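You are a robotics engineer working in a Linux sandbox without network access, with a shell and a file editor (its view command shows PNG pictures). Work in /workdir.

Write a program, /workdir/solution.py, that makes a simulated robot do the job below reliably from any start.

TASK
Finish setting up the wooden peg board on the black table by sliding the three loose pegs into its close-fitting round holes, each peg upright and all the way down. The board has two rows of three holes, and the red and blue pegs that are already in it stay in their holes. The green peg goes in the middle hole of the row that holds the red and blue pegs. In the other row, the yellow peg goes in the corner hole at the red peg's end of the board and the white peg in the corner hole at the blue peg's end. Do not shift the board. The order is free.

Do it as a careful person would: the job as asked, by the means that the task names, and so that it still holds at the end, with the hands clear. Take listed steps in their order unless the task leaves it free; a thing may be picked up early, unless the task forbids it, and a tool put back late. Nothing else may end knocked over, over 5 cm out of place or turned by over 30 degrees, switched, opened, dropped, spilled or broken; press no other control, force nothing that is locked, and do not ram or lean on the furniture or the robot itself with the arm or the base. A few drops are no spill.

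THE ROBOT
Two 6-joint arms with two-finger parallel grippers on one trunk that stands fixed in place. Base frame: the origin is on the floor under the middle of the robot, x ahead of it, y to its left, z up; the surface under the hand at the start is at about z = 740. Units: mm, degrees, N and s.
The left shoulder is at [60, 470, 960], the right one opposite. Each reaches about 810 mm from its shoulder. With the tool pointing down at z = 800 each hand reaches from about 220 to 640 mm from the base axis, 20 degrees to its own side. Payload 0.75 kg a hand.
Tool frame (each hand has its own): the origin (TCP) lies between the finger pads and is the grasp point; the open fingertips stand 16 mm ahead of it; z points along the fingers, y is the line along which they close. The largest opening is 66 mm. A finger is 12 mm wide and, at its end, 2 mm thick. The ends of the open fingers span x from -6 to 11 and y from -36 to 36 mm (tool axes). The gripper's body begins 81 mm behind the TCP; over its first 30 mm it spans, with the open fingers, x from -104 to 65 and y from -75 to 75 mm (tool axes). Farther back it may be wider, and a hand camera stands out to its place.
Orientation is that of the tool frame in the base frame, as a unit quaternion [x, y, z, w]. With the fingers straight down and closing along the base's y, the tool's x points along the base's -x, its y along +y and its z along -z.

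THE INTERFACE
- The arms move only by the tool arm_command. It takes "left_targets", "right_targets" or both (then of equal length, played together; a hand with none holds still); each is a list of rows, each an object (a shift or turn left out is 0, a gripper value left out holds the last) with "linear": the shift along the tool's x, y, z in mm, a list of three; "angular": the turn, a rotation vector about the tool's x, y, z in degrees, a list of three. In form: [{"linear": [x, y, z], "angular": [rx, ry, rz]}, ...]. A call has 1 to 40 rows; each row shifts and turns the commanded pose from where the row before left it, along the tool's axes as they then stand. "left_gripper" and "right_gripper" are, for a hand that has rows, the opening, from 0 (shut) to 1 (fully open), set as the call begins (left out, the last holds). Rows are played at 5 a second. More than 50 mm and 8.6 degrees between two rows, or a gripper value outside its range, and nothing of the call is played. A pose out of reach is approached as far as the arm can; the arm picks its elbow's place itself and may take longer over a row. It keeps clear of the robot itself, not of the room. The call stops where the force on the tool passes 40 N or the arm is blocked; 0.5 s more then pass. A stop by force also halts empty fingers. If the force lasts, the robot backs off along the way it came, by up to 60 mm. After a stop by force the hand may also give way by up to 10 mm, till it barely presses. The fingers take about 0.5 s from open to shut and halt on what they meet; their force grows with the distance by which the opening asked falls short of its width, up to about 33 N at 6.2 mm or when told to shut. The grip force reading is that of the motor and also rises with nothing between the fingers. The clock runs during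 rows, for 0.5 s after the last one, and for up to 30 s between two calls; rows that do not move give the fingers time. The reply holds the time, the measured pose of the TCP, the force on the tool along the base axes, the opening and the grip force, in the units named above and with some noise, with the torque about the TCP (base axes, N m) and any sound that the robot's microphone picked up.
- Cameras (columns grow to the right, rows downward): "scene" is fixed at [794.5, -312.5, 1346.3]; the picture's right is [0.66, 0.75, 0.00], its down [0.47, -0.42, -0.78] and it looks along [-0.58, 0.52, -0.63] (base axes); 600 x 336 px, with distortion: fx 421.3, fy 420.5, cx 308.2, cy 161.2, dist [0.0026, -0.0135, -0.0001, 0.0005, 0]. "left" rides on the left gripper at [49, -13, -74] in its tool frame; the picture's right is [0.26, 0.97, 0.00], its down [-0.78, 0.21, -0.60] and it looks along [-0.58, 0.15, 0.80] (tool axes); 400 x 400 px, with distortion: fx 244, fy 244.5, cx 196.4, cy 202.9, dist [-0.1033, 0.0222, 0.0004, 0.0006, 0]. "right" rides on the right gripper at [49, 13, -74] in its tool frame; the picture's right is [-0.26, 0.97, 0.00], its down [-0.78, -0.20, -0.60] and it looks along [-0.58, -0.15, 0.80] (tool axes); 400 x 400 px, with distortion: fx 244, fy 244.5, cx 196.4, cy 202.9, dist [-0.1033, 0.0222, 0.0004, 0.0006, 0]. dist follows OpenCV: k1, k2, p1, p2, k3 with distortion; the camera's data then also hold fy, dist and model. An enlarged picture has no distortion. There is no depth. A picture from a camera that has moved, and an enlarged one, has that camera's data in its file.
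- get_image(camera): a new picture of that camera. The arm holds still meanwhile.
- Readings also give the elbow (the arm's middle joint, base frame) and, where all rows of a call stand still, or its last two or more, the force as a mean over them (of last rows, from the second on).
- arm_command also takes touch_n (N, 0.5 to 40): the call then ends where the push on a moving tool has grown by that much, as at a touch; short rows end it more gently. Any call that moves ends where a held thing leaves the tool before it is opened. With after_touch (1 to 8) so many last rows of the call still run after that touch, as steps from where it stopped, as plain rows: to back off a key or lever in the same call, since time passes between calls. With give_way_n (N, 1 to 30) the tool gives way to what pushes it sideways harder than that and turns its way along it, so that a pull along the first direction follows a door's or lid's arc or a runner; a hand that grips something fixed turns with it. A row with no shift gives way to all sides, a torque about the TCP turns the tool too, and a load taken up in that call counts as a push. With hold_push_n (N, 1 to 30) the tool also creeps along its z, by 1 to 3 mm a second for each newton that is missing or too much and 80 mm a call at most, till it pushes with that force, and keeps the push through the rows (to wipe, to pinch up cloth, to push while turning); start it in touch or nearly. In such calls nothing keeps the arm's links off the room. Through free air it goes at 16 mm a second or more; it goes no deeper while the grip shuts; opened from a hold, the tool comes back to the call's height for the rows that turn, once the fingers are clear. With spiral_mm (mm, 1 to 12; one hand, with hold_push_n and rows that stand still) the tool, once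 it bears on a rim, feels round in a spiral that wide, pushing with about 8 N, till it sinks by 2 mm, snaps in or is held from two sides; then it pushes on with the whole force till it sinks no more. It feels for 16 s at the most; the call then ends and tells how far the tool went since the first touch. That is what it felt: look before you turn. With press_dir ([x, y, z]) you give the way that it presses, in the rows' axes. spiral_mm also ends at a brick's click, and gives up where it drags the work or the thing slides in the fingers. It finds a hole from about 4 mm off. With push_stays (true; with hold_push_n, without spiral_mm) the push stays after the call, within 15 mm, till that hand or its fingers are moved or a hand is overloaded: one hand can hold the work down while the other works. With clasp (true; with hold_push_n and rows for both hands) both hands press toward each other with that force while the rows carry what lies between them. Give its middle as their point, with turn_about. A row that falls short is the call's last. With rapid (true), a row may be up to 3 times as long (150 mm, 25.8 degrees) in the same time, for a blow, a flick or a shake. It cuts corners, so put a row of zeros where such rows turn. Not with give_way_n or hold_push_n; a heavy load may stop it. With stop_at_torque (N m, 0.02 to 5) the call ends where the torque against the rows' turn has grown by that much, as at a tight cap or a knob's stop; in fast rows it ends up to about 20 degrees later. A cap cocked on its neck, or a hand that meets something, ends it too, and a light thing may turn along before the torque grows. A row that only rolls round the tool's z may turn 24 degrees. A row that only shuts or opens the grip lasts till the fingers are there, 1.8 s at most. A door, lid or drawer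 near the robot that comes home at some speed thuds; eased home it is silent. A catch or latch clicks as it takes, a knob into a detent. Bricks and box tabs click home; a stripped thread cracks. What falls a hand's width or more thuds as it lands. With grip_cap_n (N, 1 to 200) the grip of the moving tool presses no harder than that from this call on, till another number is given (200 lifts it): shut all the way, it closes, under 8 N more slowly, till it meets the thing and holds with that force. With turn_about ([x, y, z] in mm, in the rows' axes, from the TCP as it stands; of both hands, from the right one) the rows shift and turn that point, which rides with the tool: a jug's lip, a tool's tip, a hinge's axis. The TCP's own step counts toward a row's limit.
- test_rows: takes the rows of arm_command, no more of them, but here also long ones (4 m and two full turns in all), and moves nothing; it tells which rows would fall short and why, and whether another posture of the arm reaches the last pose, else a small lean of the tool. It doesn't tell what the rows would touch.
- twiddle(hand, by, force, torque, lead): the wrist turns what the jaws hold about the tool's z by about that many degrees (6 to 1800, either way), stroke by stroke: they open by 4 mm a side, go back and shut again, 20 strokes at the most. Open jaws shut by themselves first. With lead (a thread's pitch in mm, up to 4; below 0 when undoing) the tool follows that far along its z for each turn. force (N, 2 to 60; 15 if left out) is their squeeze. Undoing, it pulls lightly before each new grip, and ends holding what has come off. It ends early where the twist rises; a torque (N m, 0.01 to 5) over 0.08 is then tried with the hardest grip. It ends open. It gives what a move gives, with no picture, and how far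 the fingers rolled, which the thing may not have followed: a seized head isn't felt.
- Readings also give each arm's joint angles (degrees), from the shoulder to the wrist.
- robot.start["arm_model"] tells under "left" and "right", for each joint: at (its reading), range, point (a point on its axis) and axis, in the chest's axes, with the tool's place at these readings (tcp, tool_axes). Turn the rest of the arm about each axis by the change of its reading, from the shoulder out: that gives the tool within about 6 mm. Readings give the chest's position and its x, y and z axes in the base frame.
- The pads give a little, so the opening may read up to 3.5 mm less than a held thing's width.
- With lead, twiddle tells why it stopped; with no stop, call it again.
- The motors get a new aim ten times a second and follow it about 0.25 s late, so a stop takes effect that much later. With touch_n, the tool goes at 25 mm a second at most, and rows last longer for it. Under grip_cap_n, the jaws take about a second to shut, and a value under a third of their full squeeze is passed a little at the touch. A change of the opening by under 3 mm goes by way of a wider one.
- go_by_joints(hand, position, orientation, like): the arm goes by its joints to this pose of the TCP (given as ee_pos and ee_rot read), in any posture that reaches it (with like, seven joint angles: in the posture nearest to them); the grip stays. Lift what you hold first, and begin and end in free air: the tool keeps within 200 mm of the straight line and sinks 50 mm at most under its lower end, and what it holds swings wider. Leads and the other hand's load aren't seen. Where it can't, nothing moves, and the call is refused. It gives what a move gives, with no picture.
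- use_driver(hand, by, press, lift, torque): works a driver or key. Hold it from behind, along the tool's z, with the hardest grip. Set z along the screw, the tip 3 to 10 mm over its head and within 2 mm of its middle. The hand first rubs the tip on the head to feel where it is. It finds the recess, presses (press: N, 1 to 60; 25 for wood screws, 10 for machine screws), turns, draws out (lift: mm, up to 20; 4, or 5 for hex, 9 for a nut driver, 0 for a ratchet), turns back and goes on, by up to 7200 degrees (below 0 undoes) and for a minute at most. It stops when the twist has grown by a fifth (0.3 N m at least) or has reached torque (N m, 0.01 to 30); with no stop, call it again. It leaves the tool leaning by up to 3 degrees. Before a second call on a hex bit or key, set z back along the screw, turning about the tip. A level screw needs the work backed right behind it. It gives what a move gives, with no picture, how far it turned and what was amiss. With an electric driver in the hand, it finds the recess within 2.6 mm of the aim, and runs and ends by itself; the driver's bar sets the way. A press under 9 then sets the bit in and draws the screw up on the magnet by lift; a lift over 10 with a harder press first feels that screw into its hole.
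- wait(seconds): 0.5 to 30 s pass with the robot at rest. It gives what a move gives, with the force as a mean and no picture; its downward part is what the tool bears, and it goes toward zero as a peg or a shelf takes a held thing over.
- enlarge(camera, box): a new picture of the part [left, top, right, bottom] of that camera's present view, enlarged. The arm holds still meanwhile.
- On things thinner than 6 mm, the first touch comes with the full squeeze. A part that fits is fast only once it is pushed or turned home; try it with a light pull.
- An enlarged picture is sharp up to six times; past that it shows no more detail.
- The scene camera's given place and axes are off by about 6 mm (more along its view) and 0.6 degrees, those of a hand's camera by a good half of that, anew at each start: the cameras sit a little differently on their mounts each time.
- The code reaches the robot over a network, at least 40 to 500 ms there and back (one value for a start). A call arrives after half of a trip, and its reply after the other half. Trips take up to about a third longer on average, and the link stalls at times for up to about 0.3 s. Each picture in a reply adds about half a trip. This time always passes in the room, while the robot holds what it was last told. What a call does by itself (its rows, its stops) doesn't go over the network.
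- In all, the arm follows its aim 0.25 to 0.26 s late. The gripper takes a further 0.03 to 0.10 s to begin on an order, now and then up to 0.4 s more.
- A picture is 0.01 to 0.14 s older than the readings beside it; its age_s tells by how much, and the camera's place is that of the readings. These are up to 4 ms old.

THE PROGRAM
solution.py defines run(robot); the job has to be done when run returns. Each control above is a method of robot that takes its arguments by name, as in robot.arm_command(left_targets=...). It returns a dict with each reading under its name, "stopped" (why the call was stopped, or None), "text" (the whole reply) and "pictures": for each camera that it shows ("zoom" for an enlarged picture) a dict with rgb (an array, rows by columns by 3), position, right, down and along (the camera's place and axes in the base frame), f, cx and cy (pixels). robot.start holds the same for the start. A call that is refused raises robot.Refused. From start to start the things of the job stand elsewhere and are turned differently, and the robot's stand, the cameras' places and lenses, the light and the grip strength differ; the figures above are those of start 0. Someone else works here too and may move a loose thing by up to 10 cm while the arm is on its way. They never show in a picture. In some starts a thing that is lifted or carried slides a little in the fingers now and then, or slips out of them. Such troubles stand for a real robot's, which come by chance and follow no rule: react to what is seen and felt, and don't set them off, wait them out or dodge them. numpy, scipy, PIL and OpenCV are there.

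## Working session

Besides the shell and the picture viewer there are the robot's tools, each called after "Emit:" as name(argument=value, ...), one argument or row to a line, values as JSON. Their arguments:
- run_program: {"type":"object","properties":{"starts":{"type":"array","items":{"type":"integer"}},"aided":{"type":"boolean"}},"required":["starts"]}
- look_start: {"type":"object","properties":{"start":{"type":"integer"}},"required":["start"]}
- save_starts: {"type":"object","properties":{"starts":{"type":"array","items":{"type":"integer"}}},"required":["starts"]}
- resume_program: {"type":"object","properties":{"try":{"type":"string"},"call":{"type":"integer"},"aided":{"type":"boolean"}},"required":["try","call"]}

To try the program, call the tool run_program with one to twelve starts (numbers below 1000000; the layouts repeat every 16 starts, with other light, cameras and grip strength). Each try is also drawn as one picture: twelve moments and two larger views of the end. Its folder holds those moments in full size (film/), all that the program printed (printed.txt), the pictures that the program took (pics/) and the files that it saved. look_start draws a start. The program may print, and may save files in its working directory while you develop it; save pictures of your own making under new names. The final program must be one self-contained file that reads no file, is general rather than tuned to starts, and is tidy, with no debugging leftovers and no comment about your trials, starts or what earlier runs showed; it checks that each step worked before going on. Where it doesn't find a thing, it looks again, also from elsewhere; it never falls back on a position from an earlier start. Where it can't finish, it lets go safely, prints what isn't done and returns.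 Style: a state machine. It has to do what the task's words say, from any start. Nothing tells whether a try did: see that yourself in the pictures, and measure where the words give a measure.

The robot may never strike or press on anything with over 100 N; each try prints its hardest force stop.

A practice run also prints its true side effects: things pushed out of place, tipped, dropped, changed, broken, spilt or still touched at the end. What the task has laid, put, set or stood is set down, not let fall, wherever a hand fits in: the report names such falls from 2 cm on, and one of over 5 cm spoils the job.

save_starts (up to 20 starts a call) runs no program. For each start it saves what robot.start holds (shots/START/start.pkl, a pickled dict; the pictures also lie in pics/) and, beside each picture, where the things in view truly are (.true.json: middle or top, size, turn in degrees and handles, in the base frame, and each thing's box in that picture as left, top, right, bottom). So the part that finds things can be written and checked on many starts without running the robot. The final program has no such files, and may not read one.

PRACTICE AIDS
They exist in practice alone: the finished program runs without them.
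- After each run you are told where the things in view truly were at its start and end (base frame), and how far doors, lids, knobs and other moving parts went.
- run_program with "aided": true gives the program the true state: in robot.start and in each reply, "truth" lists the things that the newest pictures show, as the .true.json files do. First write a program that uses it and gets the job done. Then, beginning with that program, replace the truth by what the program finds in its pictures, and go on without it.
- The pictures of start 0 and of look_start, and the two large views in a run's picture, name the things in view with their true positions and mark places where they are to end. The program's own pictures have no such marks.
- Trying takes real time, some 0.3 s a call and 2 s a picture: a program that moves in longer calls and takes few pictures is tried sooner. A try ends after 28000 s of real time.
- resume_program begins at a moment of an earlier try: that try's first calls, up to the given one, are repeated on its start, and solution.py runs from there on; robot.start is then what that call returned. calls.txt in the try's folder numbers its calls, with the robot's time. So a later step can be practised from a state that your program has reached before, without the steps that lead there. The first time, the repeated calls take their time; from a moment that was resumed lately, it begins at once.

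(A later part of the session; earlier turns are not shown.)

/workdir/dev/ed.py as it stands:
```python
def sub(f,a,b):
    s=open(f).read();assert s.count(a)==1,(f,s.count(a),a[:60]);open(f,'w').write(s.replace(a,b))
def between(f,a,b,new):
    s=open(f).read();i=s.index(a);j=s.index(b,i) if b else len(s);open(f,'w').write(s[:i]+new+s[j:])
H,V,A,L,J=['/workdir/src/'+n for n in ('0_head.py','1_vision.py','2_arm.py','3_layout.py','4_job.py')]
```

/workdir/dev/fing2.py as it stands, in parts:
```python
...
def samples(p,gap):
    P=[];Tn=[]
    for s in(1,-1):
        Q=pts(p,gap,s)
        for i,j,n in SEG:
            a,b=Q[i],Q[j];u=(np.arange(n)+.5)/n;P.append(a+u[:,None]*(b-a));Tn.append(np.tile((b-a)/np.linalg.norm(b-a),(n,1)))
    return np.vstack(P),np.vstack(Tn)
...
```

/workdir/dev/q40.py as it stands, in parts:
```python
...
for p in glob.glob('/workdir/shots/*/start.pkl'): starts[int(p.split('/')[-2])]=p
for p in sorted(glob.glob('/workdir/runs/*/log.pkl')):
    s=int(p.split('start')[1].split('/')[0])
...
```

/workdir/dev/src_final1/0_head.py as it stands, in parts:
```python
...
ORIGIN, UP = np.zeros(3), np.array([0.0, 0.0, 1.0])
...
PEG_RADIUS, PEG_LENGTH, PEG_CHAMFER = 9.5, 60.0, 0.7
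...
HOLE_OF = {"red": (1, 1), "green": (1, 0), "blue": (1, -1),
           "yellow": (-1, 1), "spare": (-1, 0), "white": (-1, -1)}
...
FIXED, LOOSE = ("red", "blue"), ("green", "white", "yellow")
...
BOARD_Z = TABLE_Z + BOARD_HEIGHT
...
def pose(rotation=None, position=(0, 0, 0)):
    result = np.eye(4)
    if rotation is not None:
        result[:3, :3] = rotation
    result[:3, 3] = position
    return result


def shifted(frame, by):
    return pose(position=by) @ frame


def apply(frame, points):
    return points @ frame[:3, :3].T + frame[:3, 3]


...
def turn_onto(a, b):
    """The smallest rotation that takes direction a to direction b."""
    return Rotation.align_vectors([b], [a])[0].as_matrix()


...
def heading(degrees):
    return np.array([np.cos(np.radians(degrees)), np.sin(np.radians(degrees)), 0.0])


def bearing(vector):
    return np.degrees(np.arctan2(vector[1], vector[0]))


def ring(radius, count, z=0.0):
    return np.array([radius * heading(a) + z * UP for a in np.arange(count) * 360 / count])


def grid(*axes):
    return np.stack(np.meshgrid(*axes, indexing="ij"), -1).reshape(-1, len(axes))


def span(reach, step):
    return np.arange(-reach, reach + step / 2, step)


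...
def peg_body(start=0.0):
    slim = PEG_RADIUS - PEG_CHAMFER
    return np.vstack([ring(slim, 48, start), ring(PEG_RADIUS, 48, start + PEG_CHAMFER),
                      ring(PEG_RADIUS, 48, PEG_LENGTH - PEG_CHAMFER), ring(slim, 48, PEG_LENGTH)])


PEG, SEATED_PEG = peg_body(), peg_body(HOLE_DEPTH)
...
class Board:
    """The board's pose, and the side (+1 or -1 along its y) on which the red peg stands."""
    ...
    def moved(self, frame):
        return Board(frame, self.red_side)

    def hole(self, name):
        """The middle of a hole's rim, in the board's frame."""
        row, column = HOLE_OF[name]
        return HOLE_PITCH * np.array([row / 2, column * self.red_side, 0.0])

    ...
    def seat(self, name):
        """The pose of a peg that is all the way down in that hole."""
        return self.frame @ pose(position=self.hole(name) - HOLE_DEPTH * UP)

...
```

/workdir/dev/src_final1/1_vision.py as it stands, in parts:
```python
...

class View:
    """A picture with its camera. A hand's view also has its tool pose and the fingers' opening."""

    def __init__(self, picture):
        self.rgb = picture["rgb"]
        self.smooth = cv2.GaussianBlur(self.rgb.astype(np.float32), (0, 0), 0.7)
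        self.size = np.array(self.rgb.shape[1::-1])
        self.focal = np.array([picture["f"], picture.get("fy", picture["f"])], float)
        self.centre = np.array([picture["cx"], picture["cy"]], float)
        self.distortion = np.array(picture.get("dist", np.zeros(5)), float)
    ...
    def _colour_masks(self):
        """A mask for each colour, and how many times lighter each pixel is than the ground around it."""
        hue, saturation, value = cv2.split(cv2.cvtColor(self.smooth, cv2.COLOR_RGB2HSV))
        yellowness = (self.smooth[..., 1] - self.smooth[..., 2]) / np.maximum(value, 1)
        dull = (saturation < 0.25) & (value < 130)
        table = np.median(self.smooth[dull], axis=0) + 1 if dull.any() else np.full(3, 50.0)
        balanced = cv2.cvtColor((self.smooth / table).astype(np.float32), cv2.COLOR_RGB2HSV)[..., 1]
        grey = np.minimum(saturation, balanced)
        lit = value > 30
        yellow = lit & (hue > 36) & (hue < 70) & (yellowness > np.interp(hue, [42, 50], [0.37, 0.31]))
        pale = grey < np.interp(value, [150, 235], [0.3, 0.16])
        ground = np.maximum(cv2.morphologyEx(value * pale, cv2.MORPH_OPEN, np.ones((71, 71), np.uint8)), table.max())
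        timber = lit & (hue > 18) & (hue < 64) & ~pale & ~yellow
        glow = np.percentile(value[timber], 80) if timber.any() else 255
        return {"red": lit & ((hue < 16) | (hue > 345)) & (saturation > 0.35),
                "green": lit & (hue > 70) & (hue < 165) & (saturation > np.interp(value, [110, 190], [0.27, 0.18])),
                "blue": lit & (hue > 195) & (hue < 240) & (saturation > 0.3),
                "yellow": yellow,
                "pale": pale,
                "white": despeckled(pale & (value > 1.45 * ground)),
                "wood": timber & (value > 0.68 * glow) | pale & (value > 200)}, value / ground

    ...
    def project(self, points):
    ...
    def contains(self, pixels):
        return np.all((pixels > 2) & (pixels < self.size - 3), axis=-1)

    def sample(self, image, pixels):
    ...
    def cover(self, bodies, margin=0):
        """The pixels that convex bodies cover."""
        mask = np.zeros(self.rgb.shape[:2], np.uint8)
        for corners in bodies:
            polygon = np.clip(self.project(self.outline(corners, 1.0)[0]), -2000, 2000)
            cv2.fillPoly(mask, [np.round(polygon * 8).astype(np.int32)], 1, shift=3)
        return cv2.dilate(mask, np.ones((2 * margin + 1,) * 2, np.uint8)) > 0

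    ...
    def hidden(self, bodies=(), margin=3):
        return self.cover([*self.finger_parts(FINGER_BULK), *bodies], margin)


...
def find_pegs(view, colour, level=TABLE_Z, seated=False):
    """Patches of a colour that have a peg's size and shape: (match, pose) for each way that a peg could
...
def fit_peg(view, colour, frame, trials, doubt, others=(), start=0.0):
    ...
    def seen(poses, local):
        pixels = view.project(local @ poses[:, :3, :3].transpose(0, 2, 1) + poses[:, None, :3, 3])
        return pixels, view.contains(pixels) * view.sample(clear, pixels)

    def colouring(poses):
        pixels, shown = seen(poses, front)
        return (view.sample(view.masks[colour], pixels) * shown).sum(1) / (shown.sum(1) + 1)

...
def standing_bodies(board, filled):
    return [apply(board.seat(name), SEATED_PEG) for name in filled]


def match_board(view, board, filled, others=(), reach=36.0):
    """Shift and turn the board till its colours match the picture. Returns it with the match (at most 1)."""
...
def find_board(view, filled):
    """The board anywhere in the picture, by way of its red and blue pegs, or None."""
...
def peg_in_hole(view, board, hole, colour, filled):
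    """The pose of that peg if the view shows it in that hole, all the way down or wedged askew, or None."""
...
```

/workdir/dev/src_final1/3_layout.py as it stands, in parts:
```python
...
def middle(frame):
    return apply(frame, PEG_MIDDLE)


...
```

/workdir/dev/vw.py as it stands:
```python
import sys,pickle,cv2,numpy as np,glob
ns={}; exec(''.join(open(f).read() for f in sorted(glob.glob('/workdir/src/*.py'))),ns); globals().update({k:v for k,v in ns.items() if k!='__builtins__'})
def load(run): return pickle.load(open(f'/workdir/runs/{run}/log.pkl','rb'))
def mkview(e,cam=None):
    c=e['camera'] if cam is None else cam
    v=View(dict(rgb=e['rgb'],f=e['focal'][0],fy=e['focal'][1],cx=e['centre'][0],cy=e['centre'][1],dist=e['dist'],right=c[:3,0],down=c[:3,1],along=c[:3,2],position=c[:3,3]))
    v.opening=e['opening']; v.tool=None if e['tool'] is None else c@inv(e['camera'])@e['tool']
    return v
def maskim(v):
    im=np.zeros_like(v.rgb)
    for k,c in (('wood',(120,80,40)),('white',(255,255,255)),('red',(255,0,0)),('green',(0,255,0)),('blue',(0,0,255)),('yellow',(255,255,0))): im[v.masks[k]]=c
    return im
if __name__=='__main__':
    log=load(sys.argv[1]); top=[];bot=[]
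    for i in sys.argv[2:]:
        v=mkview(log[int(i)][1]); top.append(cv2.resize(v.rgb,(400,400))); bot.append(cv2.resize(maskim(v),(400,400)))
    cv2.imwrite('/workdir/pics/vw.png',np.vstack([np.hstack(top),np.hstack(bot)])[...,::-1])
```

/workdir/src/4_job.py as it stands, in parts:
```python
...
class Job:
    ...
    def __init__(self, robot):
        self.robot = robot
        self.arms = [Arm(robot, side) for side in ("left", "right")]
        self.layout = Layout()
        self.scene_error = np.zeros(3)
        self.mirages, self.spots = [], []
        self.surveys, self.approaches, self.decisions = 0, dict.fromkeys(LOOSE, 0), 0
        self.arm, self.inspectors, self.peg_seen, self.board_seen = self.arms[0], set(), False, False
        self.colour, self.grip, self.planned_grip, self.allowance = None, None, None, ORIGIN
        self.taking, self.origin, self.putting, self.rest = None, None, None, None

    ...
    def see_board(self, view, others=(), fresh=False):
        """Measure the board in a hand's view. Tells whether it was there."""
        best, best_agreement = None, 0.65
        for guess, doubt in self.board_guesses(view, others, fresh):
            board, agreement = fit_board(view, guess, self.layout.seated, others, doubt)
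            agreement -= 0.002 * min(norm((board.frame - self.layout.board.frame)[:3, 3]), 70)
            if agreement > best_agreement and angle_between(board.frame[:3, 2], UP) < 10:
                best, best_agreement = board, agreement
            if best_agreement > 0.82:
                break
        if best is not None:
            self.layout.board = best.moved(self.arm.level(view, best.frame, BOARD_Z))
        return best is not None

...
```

```bash
cd /workdir && cat > dev/q42.py <<'E'
exec(open('/workdir/dev/vw.py').read().split("if __name__")[0])
def cast(rgb):
    im=cv2.GaussianBlur(rgb.astype(np.float32),(0,0),1.5).reshape(-1,3)
    ok=(im.max(1)<130)&(im.min(1)>8)
    l=np.log(im[ok]); return np.median(l-l[:,1:2],axis=0)[[0,2]],np.median(im[ok].mean(1))
for run in sys.argv[1:]:
    log=load(run); cam=None; R={}
    st=log[0][1]
    for k,e in log:
        if k=='call' and e['name']=='get_image': cam=e['kw']['camera']
        if k=='view' and cam: R.setdefault(cam,[]).append(np.append(*cast(e['rgb'])))
    for c,r in R.items():
        r=np.array(r); print(run,c,'start',np.append(*cast(st['pictures'][c]['rgb'])).round(2),'min',r.min(0).round(2),'med',np.median(r,0).round(2),'max',r.max(0).round(2),len(r))
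E
python3 dev/q42.py 037_start902892 037_start851957 037_start613536 037_start322559 036_start440645 036_start522500
```

```text
037_start902892 scene start [ 0.05 -0.09 49.55] min [ 0.05 -0.09 48.59] med [ 0.05 -0.09 49.01] max [ 0.05 -0.09 49.42] 25
037_start902892 right start [ 0.18 -0.13 51.79] min [ 0.17 -0.19 36.93] med [ 0.18 -0.14 50.59] max [ 0.22 -0.13 57.12] 28
037_start902892 left start [ 0.23 -0.17 47.73] min [ 0.23 -0.19 38.9 ] med [ 0.25 -0.18 44.4 ] max [ 0.26 -0.17 52.13] 79
037_start851957 scene start [ 0.08 -0.09 54.21] min [ 0.07 -0.09 54.13] med [ 0.08 -0.09 54.61] max [ 0.08 -0.09 55.56] 6
037_start851957 right start [ 3.000e-02 -6.000e-02  7.162e+01] min [ 2.000e-02 -1.000e-01  5.417e+01] med [ 4.000e-02 -7.000e-02  6.174e+01] max [ 6.000e-02 -6.000e-02  7.278e+01] 22
037_start851957 left start [ 0.06 -0.09 48.35] min [ 0.06 -0.11 34.  ] med [ 0.09 -0.1  40.8 ] max [ 0.09 -0.09 49.85] 38
037_start613536 scene start [ 0.05 -0.08 40.04] min [ 0.05 -0.08 40.23] med [ 0.05 -0.08 40.34] max [ 0.05 -0.08 40.35] 5
037_start613536 right start [ 0.07 -0.09 53.91] min [ 0.06 -0.15 40.05] med [ 0.08 -0.12 44.5 ] max [ 0.11 -0.1  51.74] 31
037_start613536 left start [ 0.07 -0.08 52.07] min [ 0.07 -0.09 41.21] med [ 0.07 -0.09 47.77] max [ 0.08 -0.08 51.36] 11
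037_start322559 scene start [ 0.07 -0.06 43.24] min [ 0.07 -0.06 41.78] med [ 0.07 -0.06 41.92] max [ 0.08 -0.06 42.1 ] 5
037_start322559 right start [ 4.000e-02 -3.000e-02  5.066e+01] min [ 0.03 -0.07 28.98] med [ 6.00e-02 -4.00e-02  4.55e+01] max [ 1.000e-01 -3.000e-02  6.017e+01] 22
037_start322559 left start [ 0.08 -0.08 50.68] min [ 0.08 -0.13 36.72] med [ 0.09 -0.09 50.92] max [ 0.13 -0.08 55.75] 10
036_start440645 scene start [ 4.000e-02 -5.000e-02  4.942e+01] min [ 4.00e-02 -5.00e-02  4.79e+01] med [ 4.000e-02 -5.000e-02  4.879e+01] max [ 4.000e-02 -5.000e-02  4.887e+01] 5
036_start440645 right start [ 0.07 -0.07 45.09] min [ 0.06 -0.12 34.75] med [ 0.08 -0.08 44.79] max [ 0.11 -0.07 54.52] 25
036_start440645 left start [ 0.06 -0.06 54.12] min [ 0.07 -0.09 41.67] med [ 0.09 -0.08 47.56] max [ 0.1  -0.06 54.52] 11
036_start522500 scene start [ 4.00e-02 -4.00e-02  4.93e+01] min [ 4.000e-02 -4.000e-02  4.998e+01] med [ 4.e-02 -3.e-02  5.e+01] max [ 4.00e-02 -3.00e-02  5.01e+01] 4
036_start522500 right start [ 4.000e-02 -4.000e-02  5.269e+01] min [ 0.04 -0.1  36.82] med [ 0.05 -0.05 44.72] max [ 1.000e-01 -4.000e-02  5.809e+01] 31
```

```bash
cd /workdir && cat > dev/q43.py <<'E'
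import pickle,numpy as np,cv2
P=pickle.load(open('/workdir/dev/startpics.pkl','rb'))
def cast(rgb):
    im=cv2.GaussianBlur(rgb.astype(np.float32),(0,0),1.5).reshape(-1,3)
    ok=(im.max(1)<130)&(im.min(1)>8)
    l=np.log(im[ok]); return np.exp(np.median(l-l[:,1:2],axis=0))
top=[];bot=[]
for s,c in ((902892,'left'),(902892,'right'),(204,'right'),(22,'left')):
    im=P[s][c]['rgb']; top.append(im); bot.append(np.clip(im/cast(im),0,255).astype(np.uint8))
cv2.imwrite('/workdir/pics/vw.png',np.vstack([np.hstack(top),np.hstack(bot)])[...,::-1])
E
python3 dev/q43.py
```

```text
(no output)
```

View /workdir/pics/vw.png

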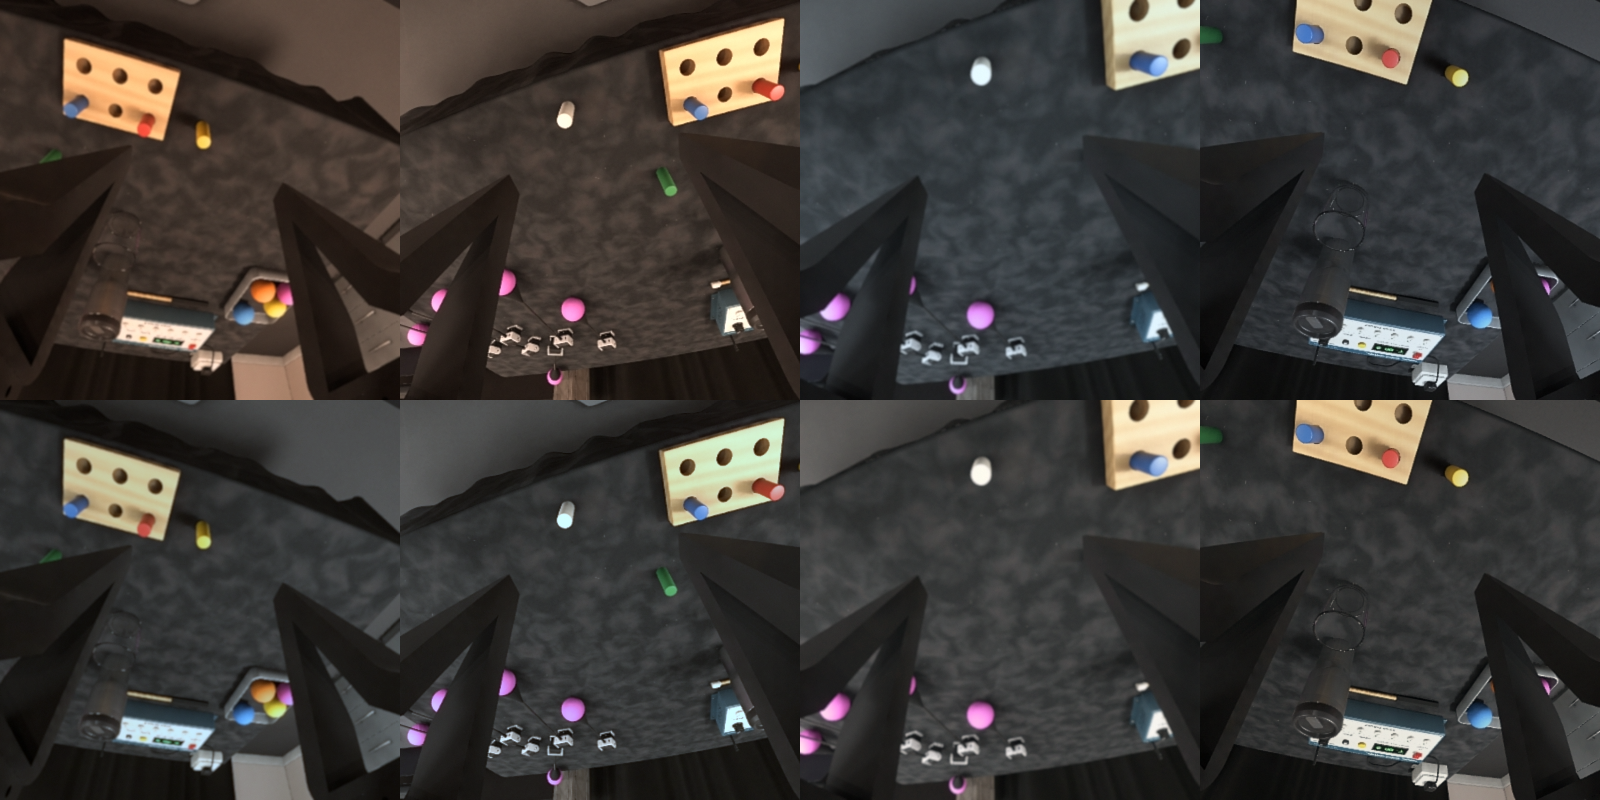

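```bash
cd /workdir && cat > dev/q44.py <<'E'
exec(open('/workdir/dev/vw.py').read().split("if __name__")[0])
rng=np.random.default_rng(0)
def cast(sm):
    im=sm.reshape(-1,3)[::7]; ok=(im.max(1)<130)
    l=np.log(im[ok]+1); return np.median(l-l[:,1:2],axis=0)
S=[];seen=set()
for p in sorted(glob.glob('/workdir/runs/*/log.pkl'),reverse=True):
    run=p.split('/')[-2]; s=run.split('start')[1]
    if s in seen or int(run[:3])<15: continue
    log=pickle.load(open(p,'rb')); seen.add(s); n=0
    done=set()
    for k,e in log:
        try:
            if k=='fit_peg' and (e['res'][1]>0.75 or s=='902892' and e['args'][0]=='yellow' and e['state'] in('lift','align','carry') and e['res'][1]>0.05) and (e['view'],e['args'][0]) not in done:
                done.add((e['view'],e['args'][0]))
                if rng.random()>0.5: continue
                v=mkview(log[e['view']][1],e['camera']); a=e['args']
                others=a[4] if len(a)>4 else (); st=a[5] if len(a)>5 else 0
                m=v.cover([apply(e['res'][0],peg_body(st))]); m=cv2.erode(np.uint8(m),np.ones((5,5)))>0; m&=~v.hidden(others)
                px=v.smooth[m]
                if len(px)>50: S.append((s,e['view'],a[0],e['state'],cast(v.smooth),px[rng.integers(len(px),size=150)]))
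            if k=='fit_board' and e['res'][1]>0.8 and (e['view'],'b') not in done:
                done.add((e['view'],'b'))
                if rng.random()>0.35: continue
                v=mkview(log[e['view']][1],e['camera']); a=e['args']; b=Board(e['res'][0][1],e['res'][0][2])
                top=grid(span(45,3),span(70,3),[0.0]); holes=np.array([b.hole(n) for n in HOLE_OF]); top=top[norm(top[:,None]-holes,axis=2).min(1)>14]
                hid=v.hidden([*standing_bodies(b,a[1]),*a[2]],4); pix=v.project(apply(b.frame,top)); ok=v.contains(pix)&(v.sample(hid,pix)<.01)
                px=v.sample(v.smooth,pix[ok])
                if len(px)>50: S.append((s,e['view'],'wood',e['state'],cast(v.smooth),px[rng.integers(len(px),size=150)]))
                for name in FIXED:
                    m=v.cover([apply(b.seat(name),SEATED_PEG)]); m=cv2.erode(np.uint8(m),np.ones((5,5)))>0; m&=~v.hidden([*a[2],*standing_bodies(b,[x for x in a[1] if x!=name])])
                    px=v.smooth[m]
                    if len(px)>50: S.append((s,e['view'],name,e['state'],cast(v.smooth),px[rng.integers(len(px),size=150)]))
        except Exception as x: print(run,repr(x)[:80]); break
pickle.dump(S,open('/workdir/dev/samples.pkl','wb')); print(len(S),len(seen))
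E
time python3 dev/q44.py 2>&1 | tail; python3 -c "import matplotlib; print(matplotlib.__version__)"
```

```text
2755 81
real	1m4.919s
user	1m0.896s
sys	0m6.365s
Traceback (most recent call last):
  File "<string>", line 1, in <module>
    import matplotlib; print(matplotlib.__version__)
    ^^^^^^^^^^^^^^^^^
ModuleNotFoundError: No module named 'matplotlib'
```

```bash
cd /workdir && cat > dev/q45.py <<'E'
import pickle,numpy as np,cv2
S=pickle.load(open('/workdir/dev/samples.pkl','rb'))
col=dict(red=(255,0,0),green=(0,200,0),blue=(0,80,255),yellow=(255,230,0),white=(255,255,255),wood=(200,110,60))
def bal(px,c):
    b=px/np.exp(c)
    return np.where(px>245,np.maximum(b,np.minimum(b.max(-1,keepdims=True),255)),b).astype(np.float32)
def plot(f,x,y,xr,yr,names,W=520):
    im=np.zeros((W,W,3),np.float32)
    for name in names:
        px=np.vstack([f(s[5],s[4]) for s in S if s[2]==name]).astype(np.float32)
        hsv=cv2.cvtColor(px[None],cv2.COLOR_RGB2HSV)[0]; hsv[:,0]=np.where(hsv[:,0]>320,hsv[:,0]-360,hsv[:,0])
        F=dict(h=hsv[:,0],s=hsv[:,1],v=hsv[:,2],y=(px[:,1]-px[:,2])/hsv[:,2])
        H=np.histogram2d(F[y],F[x],W//4,[yr,xr])[0]; H=cv2.resize(np.log1p(H)/np.log1p(H.max()),(W,W),interpolation=0)
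        im+=H[::-1,:,None]*col[name]
    im=np.clip(im,0,255).astype(np.uint8)
    for k in range(1,10):
        cv2.putText(im,'%g'%round(xr[0]+(xr[1]-xr[0])*k/10,2),(int(W*k/10)-12,W-4),0,.35,(255,255,255)); im[-25:-18,int(W*k/10)]=255
        cv2.putText(im,'%g'%round(yr[0]+(yr[1]-yr[0])*k/10,2),(2,int(W-W*k/10)+4),0,.35,(255,255,255)); im[int(W-W*k/10),30:38]=255
    return im
rows=[]
for f in (lambda p,c:p,bal):
    rows.append(np.hstack([plot(f,'h','s',(-20,280),(0,1),col),plot(f,'h','y',(15,75),(0,1),('yellow','wood','white')),plot(f,'v','s',(0,300),(0,1),('green','wood','white'))]))
cv2.imwrite('/workdir/pics/vw.png',np.vstack(rows)[...,::-1])
E
python3 dev/q45.py
```

```text
(no output)
```

View /workdir/pics/vw.png

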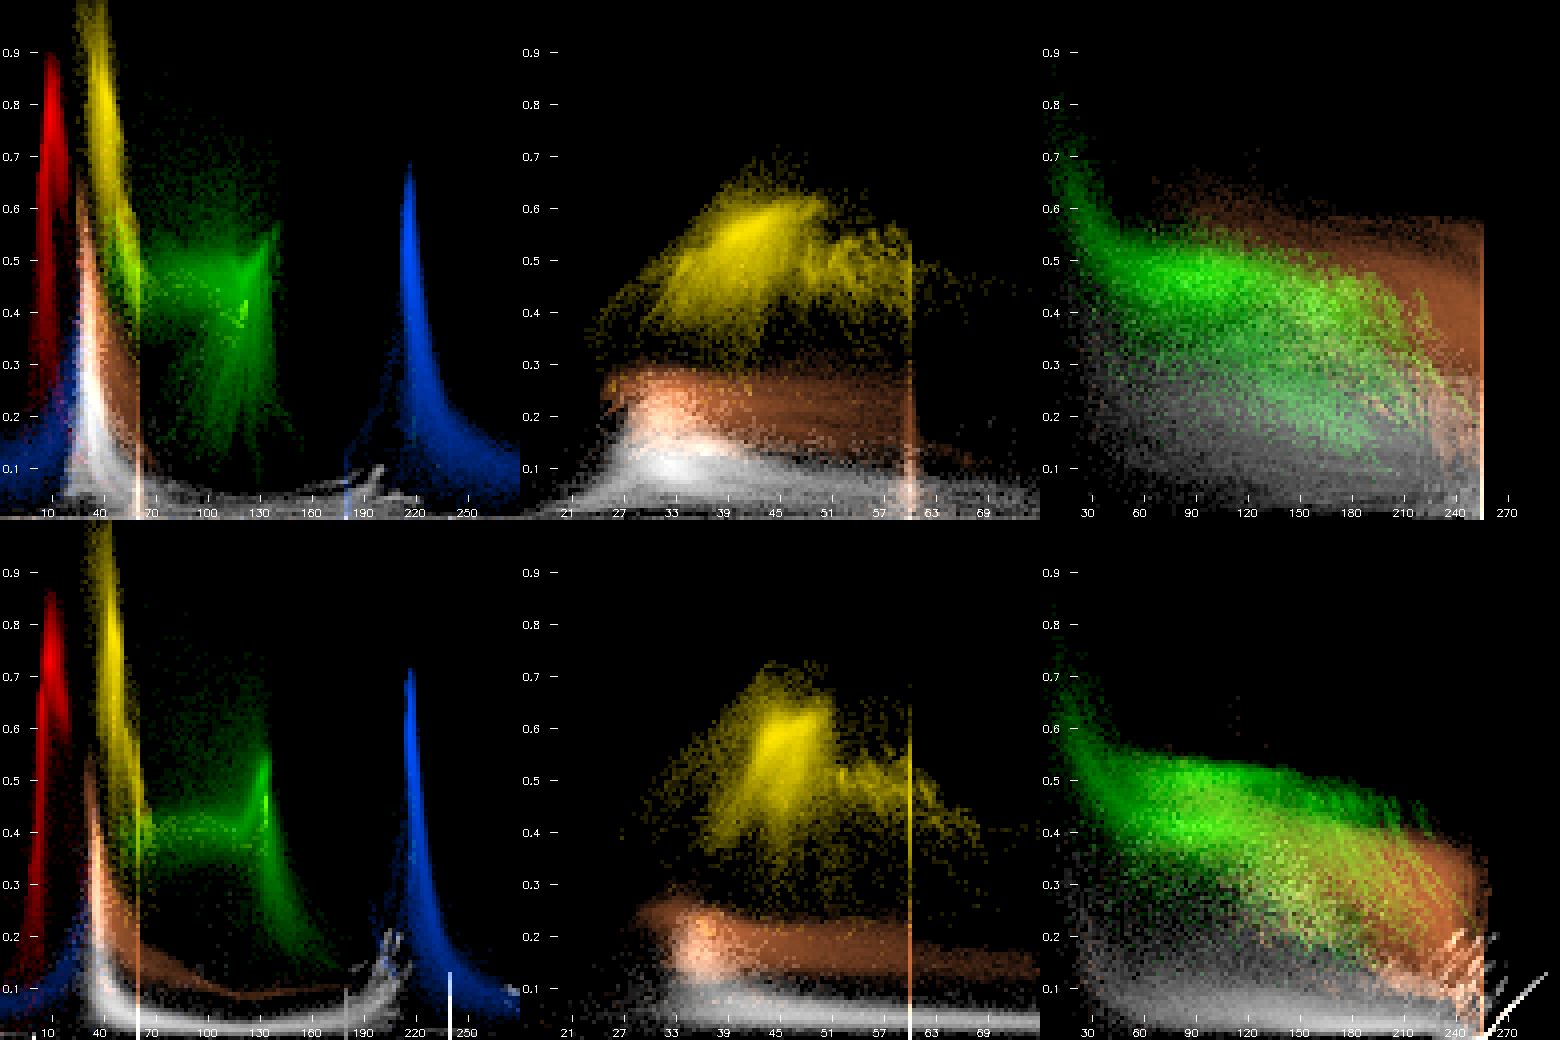

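```bash
cd /workdir && python3 - <<'E'
s=open('dev/q45.py').read()
s=s.replace("def plot(","def mk(a):\n    return lambda px,c: px*np.exp(-c*np.interp(px,[a,255],[1,0]))\ndef plot(")
s=s.replace("(lambda p,c:p,bal)","(mk(150),mk(215))")
open('dev/q45.py','w').write(s)
E
python3 dev/q45.py
```

```text
(no output)
```

View /workdir/pics/vw.png

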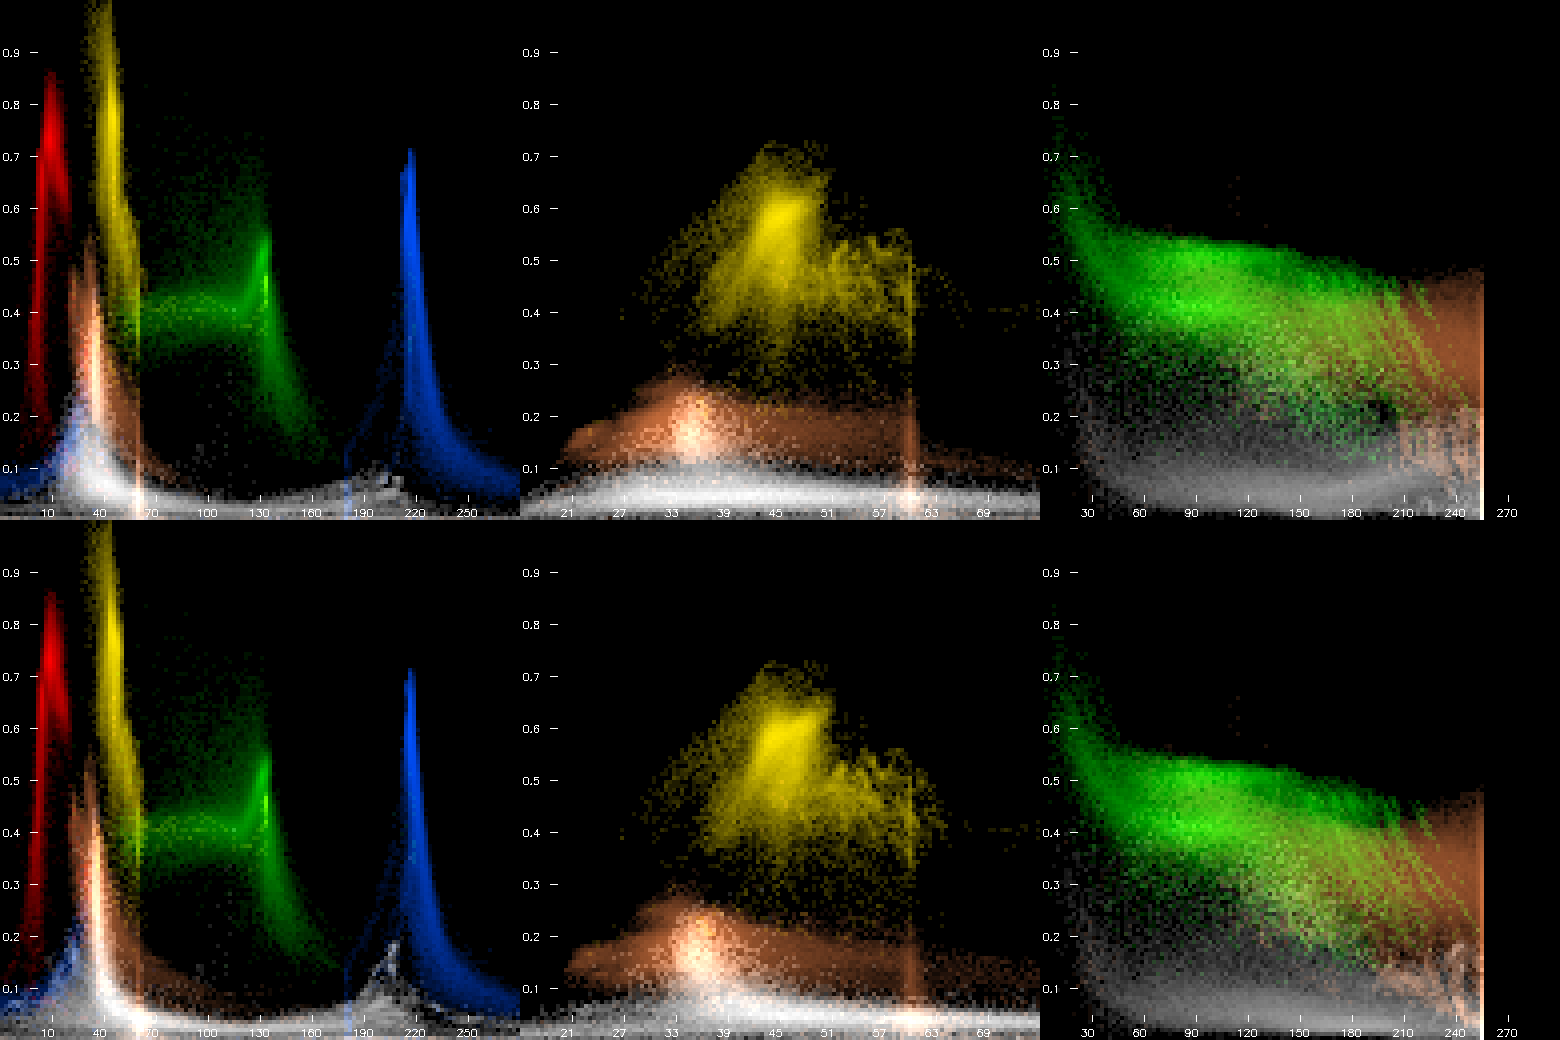

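```bash
cd /workdir && rm -rf dev/src_037 && cp -r src dev/src_037 && python3 - <<'E'
exec(open('dev/ed.py').read())
sub(V,'''class View:
    """A picture with its camera.''','''def white_balanced(image):
    """The image without its colour cast, judged by its dark parts: the table and the fingers are grey.
    A channel that nears the camera's limit is left as it is."""
    value = image.max(axis=2)
    grey = np.median(image[value <= np.percentile(value, 50)], axis=0) + 1
    return image * ((grey[1] / grey) ** np.interp(image, [180, 255], [1, 0])).astype(np.float32)


class View:
    """A picture with its camera.''')
between(V,'''        hue, saturation, value = cv2.split(cv2.cvtColor(self.smooth''','''        timber =''','''        image = white_balanced(self.smooth)
        hue, saturation, value = cv2.split(cv2.cvtColor(image, cv2.COLOR_RGB2HSV))
        yellowness = (image[..., 1] - image[..., 2]) / np.maximum(value, 1)
        lit = value > 30
        yellow = lit & (hue > 37) & (hue < 68) & (yellowness > np.interp(hue, [42, 50], [0.35, 0.29]))
        pale = saturation < np.interp(value, [150, 235], [0.28, 0.16])
        table = np.median(value[value < 130]) if value.min() < 130 else 50.0
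        ground = np.maximum(cv2.morphologyEx(value * pale, cv2.MORPH_OPEN, np.ones((71, 71), np.uint8)), table + 1)
''')
sub(V,'(hue > 18) & (hue < 64) & ~pale','(hue > 18) & (hue < 68) & ~pale')
sub(V,'(hue > 70) & (hue < 165) & (saturation > np.interp(value, [110, 190], [0.27, 0.18]))','(hue > 68) & (hue < 170) & (saturation > np.interp(value, [110, 190], [0.25, 0.17]))')
E
cat > dev/q46.py <<'E'
# build a compact test set of logged views
import pickle,glob,numpy as np
rng=np.random.default_rng(0); T=[];seen=set()
for p in sorted(glob.glob('/workdir/runs/*/log.pkl'),reverse=True):
    run=p.split('/')[-2]; s=run.split('start')[1]
    if s in seen or int(run[:3])<20 or s=='300000' and int(run[:3])<35: continue
    log=pickle.load(open(p,'rb')); seen.add(s); done=set(); n={}
    for i,(k,e) in enumerate(log):
        if k=='fit_board' and e['state']=='inspect' and e['res'][1]>.75 and (e['view'],'b') not in done:
            done.add((e['view'],'b')); n['b']=n.get('b',0)+1
            if n['b']<=5: T.append(('inspect',run,e['view'],log[e['view']][1],e))
        if k=='fit_peg' and e['state']!='inspect' and (e['res'][1]>.75 or s=='902892' and e['args'][0]=='yellow' and e['state']=='lift' and e['res'][1]>.05) and (e['view'],'p') not in done:
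            done.add((e['view'],'p')); key=(e['args'][0],e['state']); n[key]=n.get(key,0)+1
            if n[key]<=(3 if e['state']=='approach' else 1) and rng.random()<(1 if s=='902892' else .6): T.append(('peg',run,e['view'],log[e['view']][1],e))
pickle.dump(T,open('/workdir/dev/testviews.pkl','wb')); print(len(seen),sum(t[0]=='peg' for t in T),sum(t[0]=='inspect' for t in T))
E
python3 dev/q46.py
cat > dev/q47.py <<'E'
import sys,pickle,cv2,numpy as np,glob
src,extra=sys.argv[1],np.exp([float(sys.argv[2]),0,float(sys.argv[3])]); step=int(sys.argv[4]) if len(sys.argv)>4 else 1
cv2.setNumThreads(1)
exec(open('/workdir/dev/vw.py').read().split("if __name__")[0].replace('/workdir/src/',src+'/').replace("ns={}","ns={}"))
T=pickle.load(open('/workdir/dev/testviews.pkl','rb'))
col={};cand={};mb=[];bad=[];fb=0;nb=0
for n,(kind,run,vi,ve,e) in enumerate(T):
    if n%step: continue
    ve=dict(ve); x=ve['rgb'].astype(np.float32); ve['rgb']=np.clip(x*extra**np.interp(x,[200,255],[1,0]),0,255).astype(np.uint8)
    v=mkview(ve,e['camera']); a=e['args']
    if kind=='peg':
        f=e['res'][0]; others=a[4] if len(a)>4 else (); st=a[5] if len(a)>5 else 0
        facing=PEG_RADIUS*heading(bearing(apply(inv(f),v.camera[:3,3])))
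        front=np.vstack([facing+np.outer(np.linspace(st+2,56,14),UP),ring(6,10,60)]); px=v.project(apply(f,front))
        sh=v.contains(px)*(1-v.sample(v.hidden(others),px)); c=(v.sample(v.masks[a[0]],px)*sh).sum()/(sh.sum()+1)
        col.setdefault(a[0],[]).append(c)
        if c<.35: bad.append(f'col {run[4:]} v{vi} {a[0]} {e["state"]} {c:.2f}')
        if e['state']=='approach' and n%2==0:
            lv=middle(f)[2]-30; F=[m for m,g in find_pegs(v,a[0],lv) if norm(middle(g)-middle(f))<12]
            cand.setdefault(a[0],[]).append(max(F,default=0))
    else:
        b=Board(e['res'][0][1],e['res'][0][2]); filled=list(a[1])
        m=match_board(v,b,filled,reach=4)[1]; mb.append(m)
        if m<.55: bad.append(f'match {run[4:]} v{vi} {m:.2f}')
        b=b.moved(pose(b.frame[:3,:3],b.frame[:3,3])); 
        L=pose(turn_onto(b.frame[:3,2],UP))@pose(position=-b.frame[:3,3]); L=shifted(L,np.append(b.frame[:2,3],BOARD_Z))
        v.camera=L@v.camera; v.tool=L@v.tool; b=b.moved(L@b.frame)
        nb+=1; fb+=find_board(v,filled) is not None
        found={(c,h) for c in LOOSE for h in HOLE_OF if h not in FIXED and peg_in_hole(v,b,h,c,filled) is not None}
        want={(c,c) for c in filled[2:]}
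        if found!=want: bad.append(f'hole {run[4:]} v{vi} +{found-want or ""} -{want-found or ""}')
pc=lambda x:np.percentile(x,[0,2,10,50]).round(2)
print(src,sys.argv[2:4]);print(' colouring',{k:pc(x).tolist() for k,x in col.items()});print(' cand',{k:pc(x).tolist() for k,x in cand.items()});print(' match',pc(mb),'find',fb,nb,'bad',len(bad));print('  '+'\n  '.join(bad[:25]))
E
export OMP_NUM_THREADS=1 OPENBLAS_NUM_THREADS=1
time (python3 dev/q47.py /workdir/dev/src_037 0 0 > /tmp/a.txt & python3 dev/q47.py /workdir/src 0 0 > /tmp/b.txt; wait); cat /tmp/a.txt /tmp/b.txt
```

```text
67 845 325
/workdir/dev/src_037 ['0', '0']
 colouring {'green': [0.67, 0.75, 0.88, 0.96], 'white': [0.57, 0.75, 0.92, 0.96], 'yellow': [0.08, 0.71, 0.88, 0.95]}
 cand {'green': [0.91, 0.91, 0.94, 0.96], 'yellow': [0.6, 0.89, 0.93, 0.95], 'white': [0.88, 0.9, 0.92, 0.96]}
 match [0.51 0.8  0.82 0.85] find 325 325 bad 5
  hole start902892 v196 + -{('white', 'white')}
  match start902892 v220 0.51
  col start902892 v383 yellow lift 0.08
  hole start260019 v204 +{('yellow', 'green')} -
  hole start260019 v290 +{('yellow', 'green')} -
/workdir/src ['0', '0']
 colouring {'green': [0.63, 0.8, 0.93, 0.96], 'white': [0.57, 0.84, 0.93, 0.96], 'yellow': [0.56, 0.8, 0.92, 0.96]}
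 cand {'green': [0.92, 0.93, 0.95, 0.96], 'yellow': [0.77, 0.91, 0.92, 0.95], 'white': [0.88, 0.89, 0.93, 0.95]}
 match [0.33 0.56 0.81 0.84] find 321 325 bad 7
  hole start902892 v220 +{('white', 'white')} -
  match start526898 v167 0.47
  match start260019 v12 0.40
  match start260019 v96 0.36
  match start260019 v185 0.53
  match start260019 v204 0.33
  match start260019 v290 0.35
real	3m42.817s
user	7m2.556s
sys	0m8.744s
```

```bash
cd /workdir && cat > dev/q48.py <<'E'
exec(open('/workdir/dev/vw.py').read().split("if __name__")[0])
T=pickle.load(open('/workdir/dev/testviews.pkl','rb')); top=[];bot=[]
for key in sys.argv[1:]:
    s,i=key.split(':')
    t=[t for t in T if t[1].endswith('start'+s) and t[2]==int(i)][0]
    v=mkview(t[3]); top.append(white_balanced(v.smooth).clip(0,255).astype(np.uint8)); bot.append(maskim(v))
cv2.imwrite('/workdir/pics/vw.png',np.vstack([np.hstack(top),np.hstack(bot)])[...,::-1])
E
python3 dev/q48.py 260019:12 260019:204 526898:167 902892:220
```

```text
(no output)
```

View /workdir/pics/vw.png

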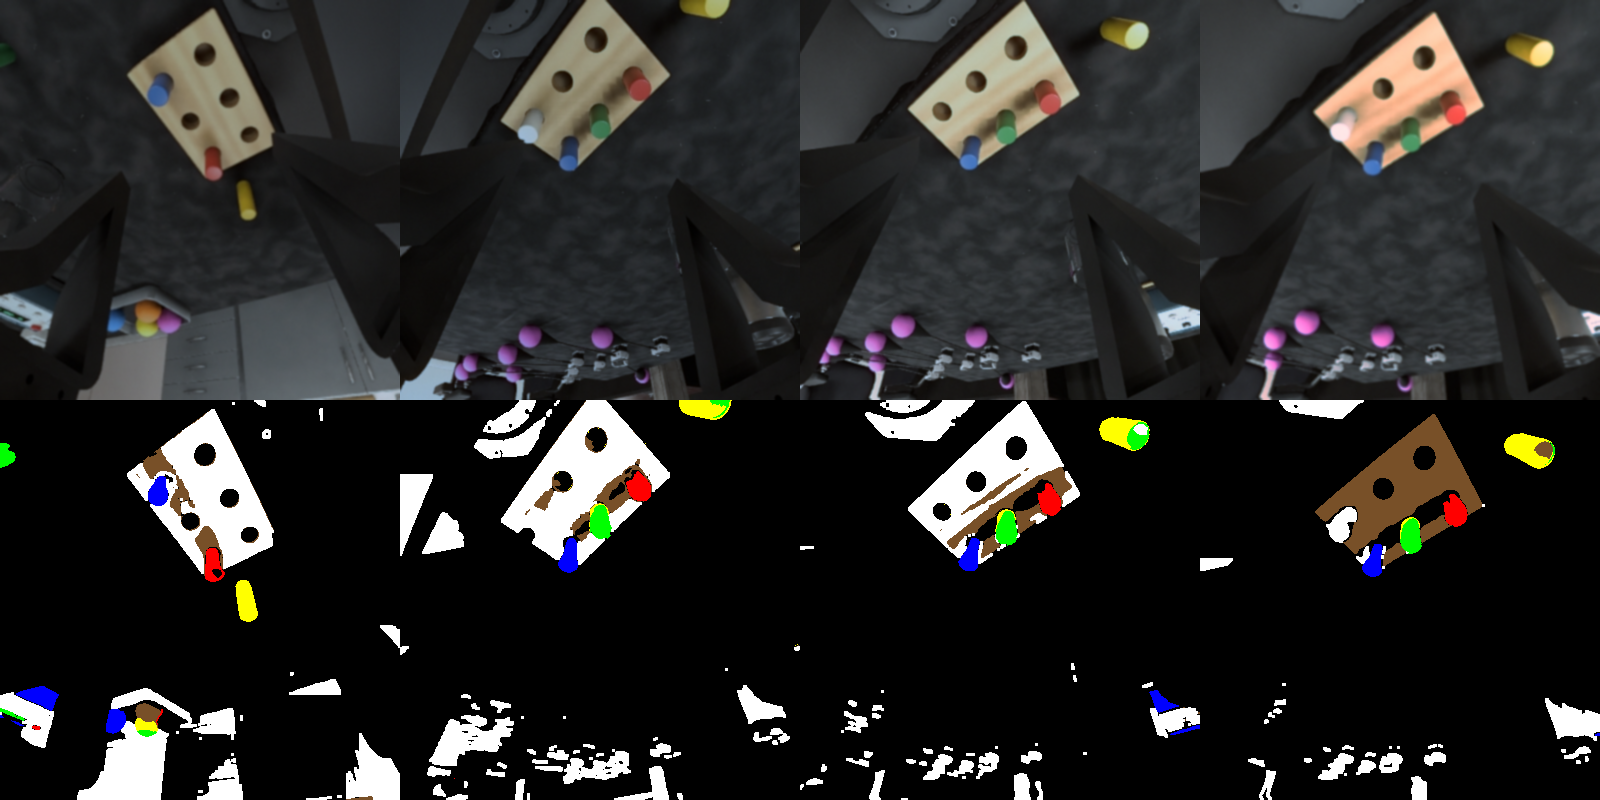

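```bash
cd /workdir && python3 - <<'E'
s=open('dev/q44.py').read()
s=s.replace("""    im=sm.reshape(-1,3)[::7]; ok=(im.max(1)<130)
    l=np.log(im[ok]+1); return np.median(l-l[:,1:2],axis=0)""","""    im=sm.reshape(-1,3)[::3]; v=im.max(1); out=[]
    for ok in (v<=np.percentile(v,50),v<130,(v>np.percentile(v,35))&(v<np.percentile(v,65))):
        g=np.median(im[ok],axis=0)+1; out.append(np.log(g/g[1]))
    return out+[np.percentile(v,99.8),np.percentile(im,99.8,axis=0)]""").replace("rng.random()>0.35","rng.random()>0.7")
open('dev/q44.py','w').write(s)
E
python3 dev/q44.py | tail -3
cat > dev/q49.py <<'E'
import pickle,numpy as np,cv2,itertools
S=pickle.load(open('/workdir/dev/samples.pkl','rb'))
PX=np.array([s[5] for s in S],np.float32); N=np.array([s[2] for s in S]); C=np.array([s[4][:3] for s in S]); LIM=np.array([s[4][3] for s in S])
print('limit',np.percentile(LIM,[0,5,25,50]).round())
def masks(im,pl=(0.28,0.16)):
    h,s,v=cv2.split(cv2.cvtColor(im.astype(np.float32),cv2.COLOR_RGB2HSV)); y=(im[...,1]-im[...,2])/np.maximum(v,1); lit=v>30
    Y=lit&(h>36)&(h<68)&(y>np.interp(h,[42,50],[.36,.30])); pale=s<np.interp(v,[150,235],pl)
    return dict(yellow=Y,white=pale,green=lit&(h>68)&(h<170)&(s>np.interp(v,[110,190],[.26,.18])),red=lit&((h<16)|(h>345))&(s>.35),blue=lit&(h>195)&(h<240)&(s>.3),wood=lit&(h>18)&(h<68)&~pale&~Y|pale&(v>200)),lit
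for which,k,lo,rel in [(1,0,.7,1),(0,1,.7,0),(1,1,.7,0),(1,1,.7,1),(1,1,.5,1),(1,1,.3,1),(1,1,0,1),(1,.7,.7,1),(1,.7,.5,1),(2,1,.5,1),(1,.5,.5,1),(1,.7,.5,0),(1,1,.2,0)]:
    lim=np.maximum(LIM,150)[:,None,None] if rel else 255
    w=np.clip((1-PX/lim)/(1-lo),0,1); im=PX*np.exp(-k*C[:,which][:,None]*w)
    M,lit=masks(im); out=f'{which} k{k} lo{lo} rel{rel}'
    for n in M:
        r=(M[n]&lit)[N==n].sum(1)/np.maximum(lit[N==n].sum(1),1); out+=f' | {n[:2]} '+' '.join('%2.0f'%(100*x) for x in np.percentile(r,[0.3,2,10]))
    out+=' | g>y %.0f'%(100*np.percentile(M['yellow'][N=='green'].mean(1),99))+' y>g %.0f'%(100*np.percentile(M['green'][N=='yellow'].mean(1),99.5))+' wo>y %.0f'%(100*np.max(M['yellow'][N=='wood'].mean(1)))
    print(out)
E
python3 dev/q49.py
```

```text
4382 81
limit [118. 218. 241. 255.]
1 k0 lo0.7 rel1 | ye  9 18 84 | wh  1 11 43 | gr 73 81 87 | re 66 76 87 | bl  0  2 55 | wo 70 99 100 | g>y 22 y>g 0 wo>y 38
0 k1 lo0.7 rel0 | ye 81 92 97 | wh 86 95 98 | gr 84 91 95 | re 60 70 83 | bl 12 64 73 | wo  5 24 67 | g>y 7 y>g 0 wo>y 5
1 k1 lo0.7 rel0 | ye 81 90 97 | wh 78 93 97 | gr 81 87 93 | re 62 72 85 | bl  3 49 71 | wo  8 38 85 | g>y 10 y>g 0 wo>y 5
1 k1 lo0.7 rel1 | ye 81 87 96 | wh 78 93 97 | gr 81 87 93 | re 62 72 85 | bl  3 49 71 | wo 21 53 89 | g>y 10 y>g 0 wo>y 5
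1 k1 lo0.5 rel1 | ye 78 82 95 | wh 62 79 94 | gr 81 87 93 | re 64 72 86 | bl  3 41 71 | wo 29 68 97 | g>y 10 y>g 0 wo>y 5
1 k1 lo0.3 rel1 | ye 73 81 94 | wh 54 65 89 | gr 81 85 92 | re 66 74 87 | bl  3 39 70 | wo 75 89 99 | g>y 10 y>g 0 wo>y 5
1 k1 lo0 rel1 | ye 69 85 91 | wh 46 55 80 | gr 77 82 90 | re 66 75 88 | bl  0 25 67 | wo 87 97 100 | g>y 11 y>g 0 wo>y 5
1 k0.7 lo0.7 rel1 | ye 81 89 96 | wh 64 80 93 | gr 78 86 91 | re 63 73 86 | bl  0 16 67 | wo 78 87 99 | g>y 11 y>g 0 wo>y 5
1 k0.7 lo0.5 rel1 | ye 77 88 95 | wh 53 65 87 | gr 78 84 91 | re 64 74 87 | bl  0 16 67 | wo 83 94 100 | g>y 11 y>g 0 wo>y 5
2 k1 lo0.5 rel1 | ye 74 84 97 | wh 60 74 93 | gr 80 83 91 | re 64 73 87 | bl  0 14 68 | wo 73 95 100 | g>y 10 y>g 0 wo>y 5
1 k0.5 lo0.5 rel1 | ye 68 86 93 | wh 46 55 80 | gr 76 82 89 | re 64 74 87 | bl  0  7 65 | wo 87 98 100 | g>y 13 y>g 0 wo>y 5
1 k0.7 lo0.5 rel0 | ye 77 88 95 | wh 53 65 87 | gr 78 84 91 | re 64 73 87 | bl  0 16 67 | wo 83 93 100 | g>y 11 y>g 0 wo>y 5
1 k1 lo0.2 rel0 | ye 69 86 94 | wh 50 61 87 | gr 80 85 91 | re 66 74 88 | bl  3 37 68 | wo 75 91 99 | g>y 10 y>g 0 wo>y 5
```

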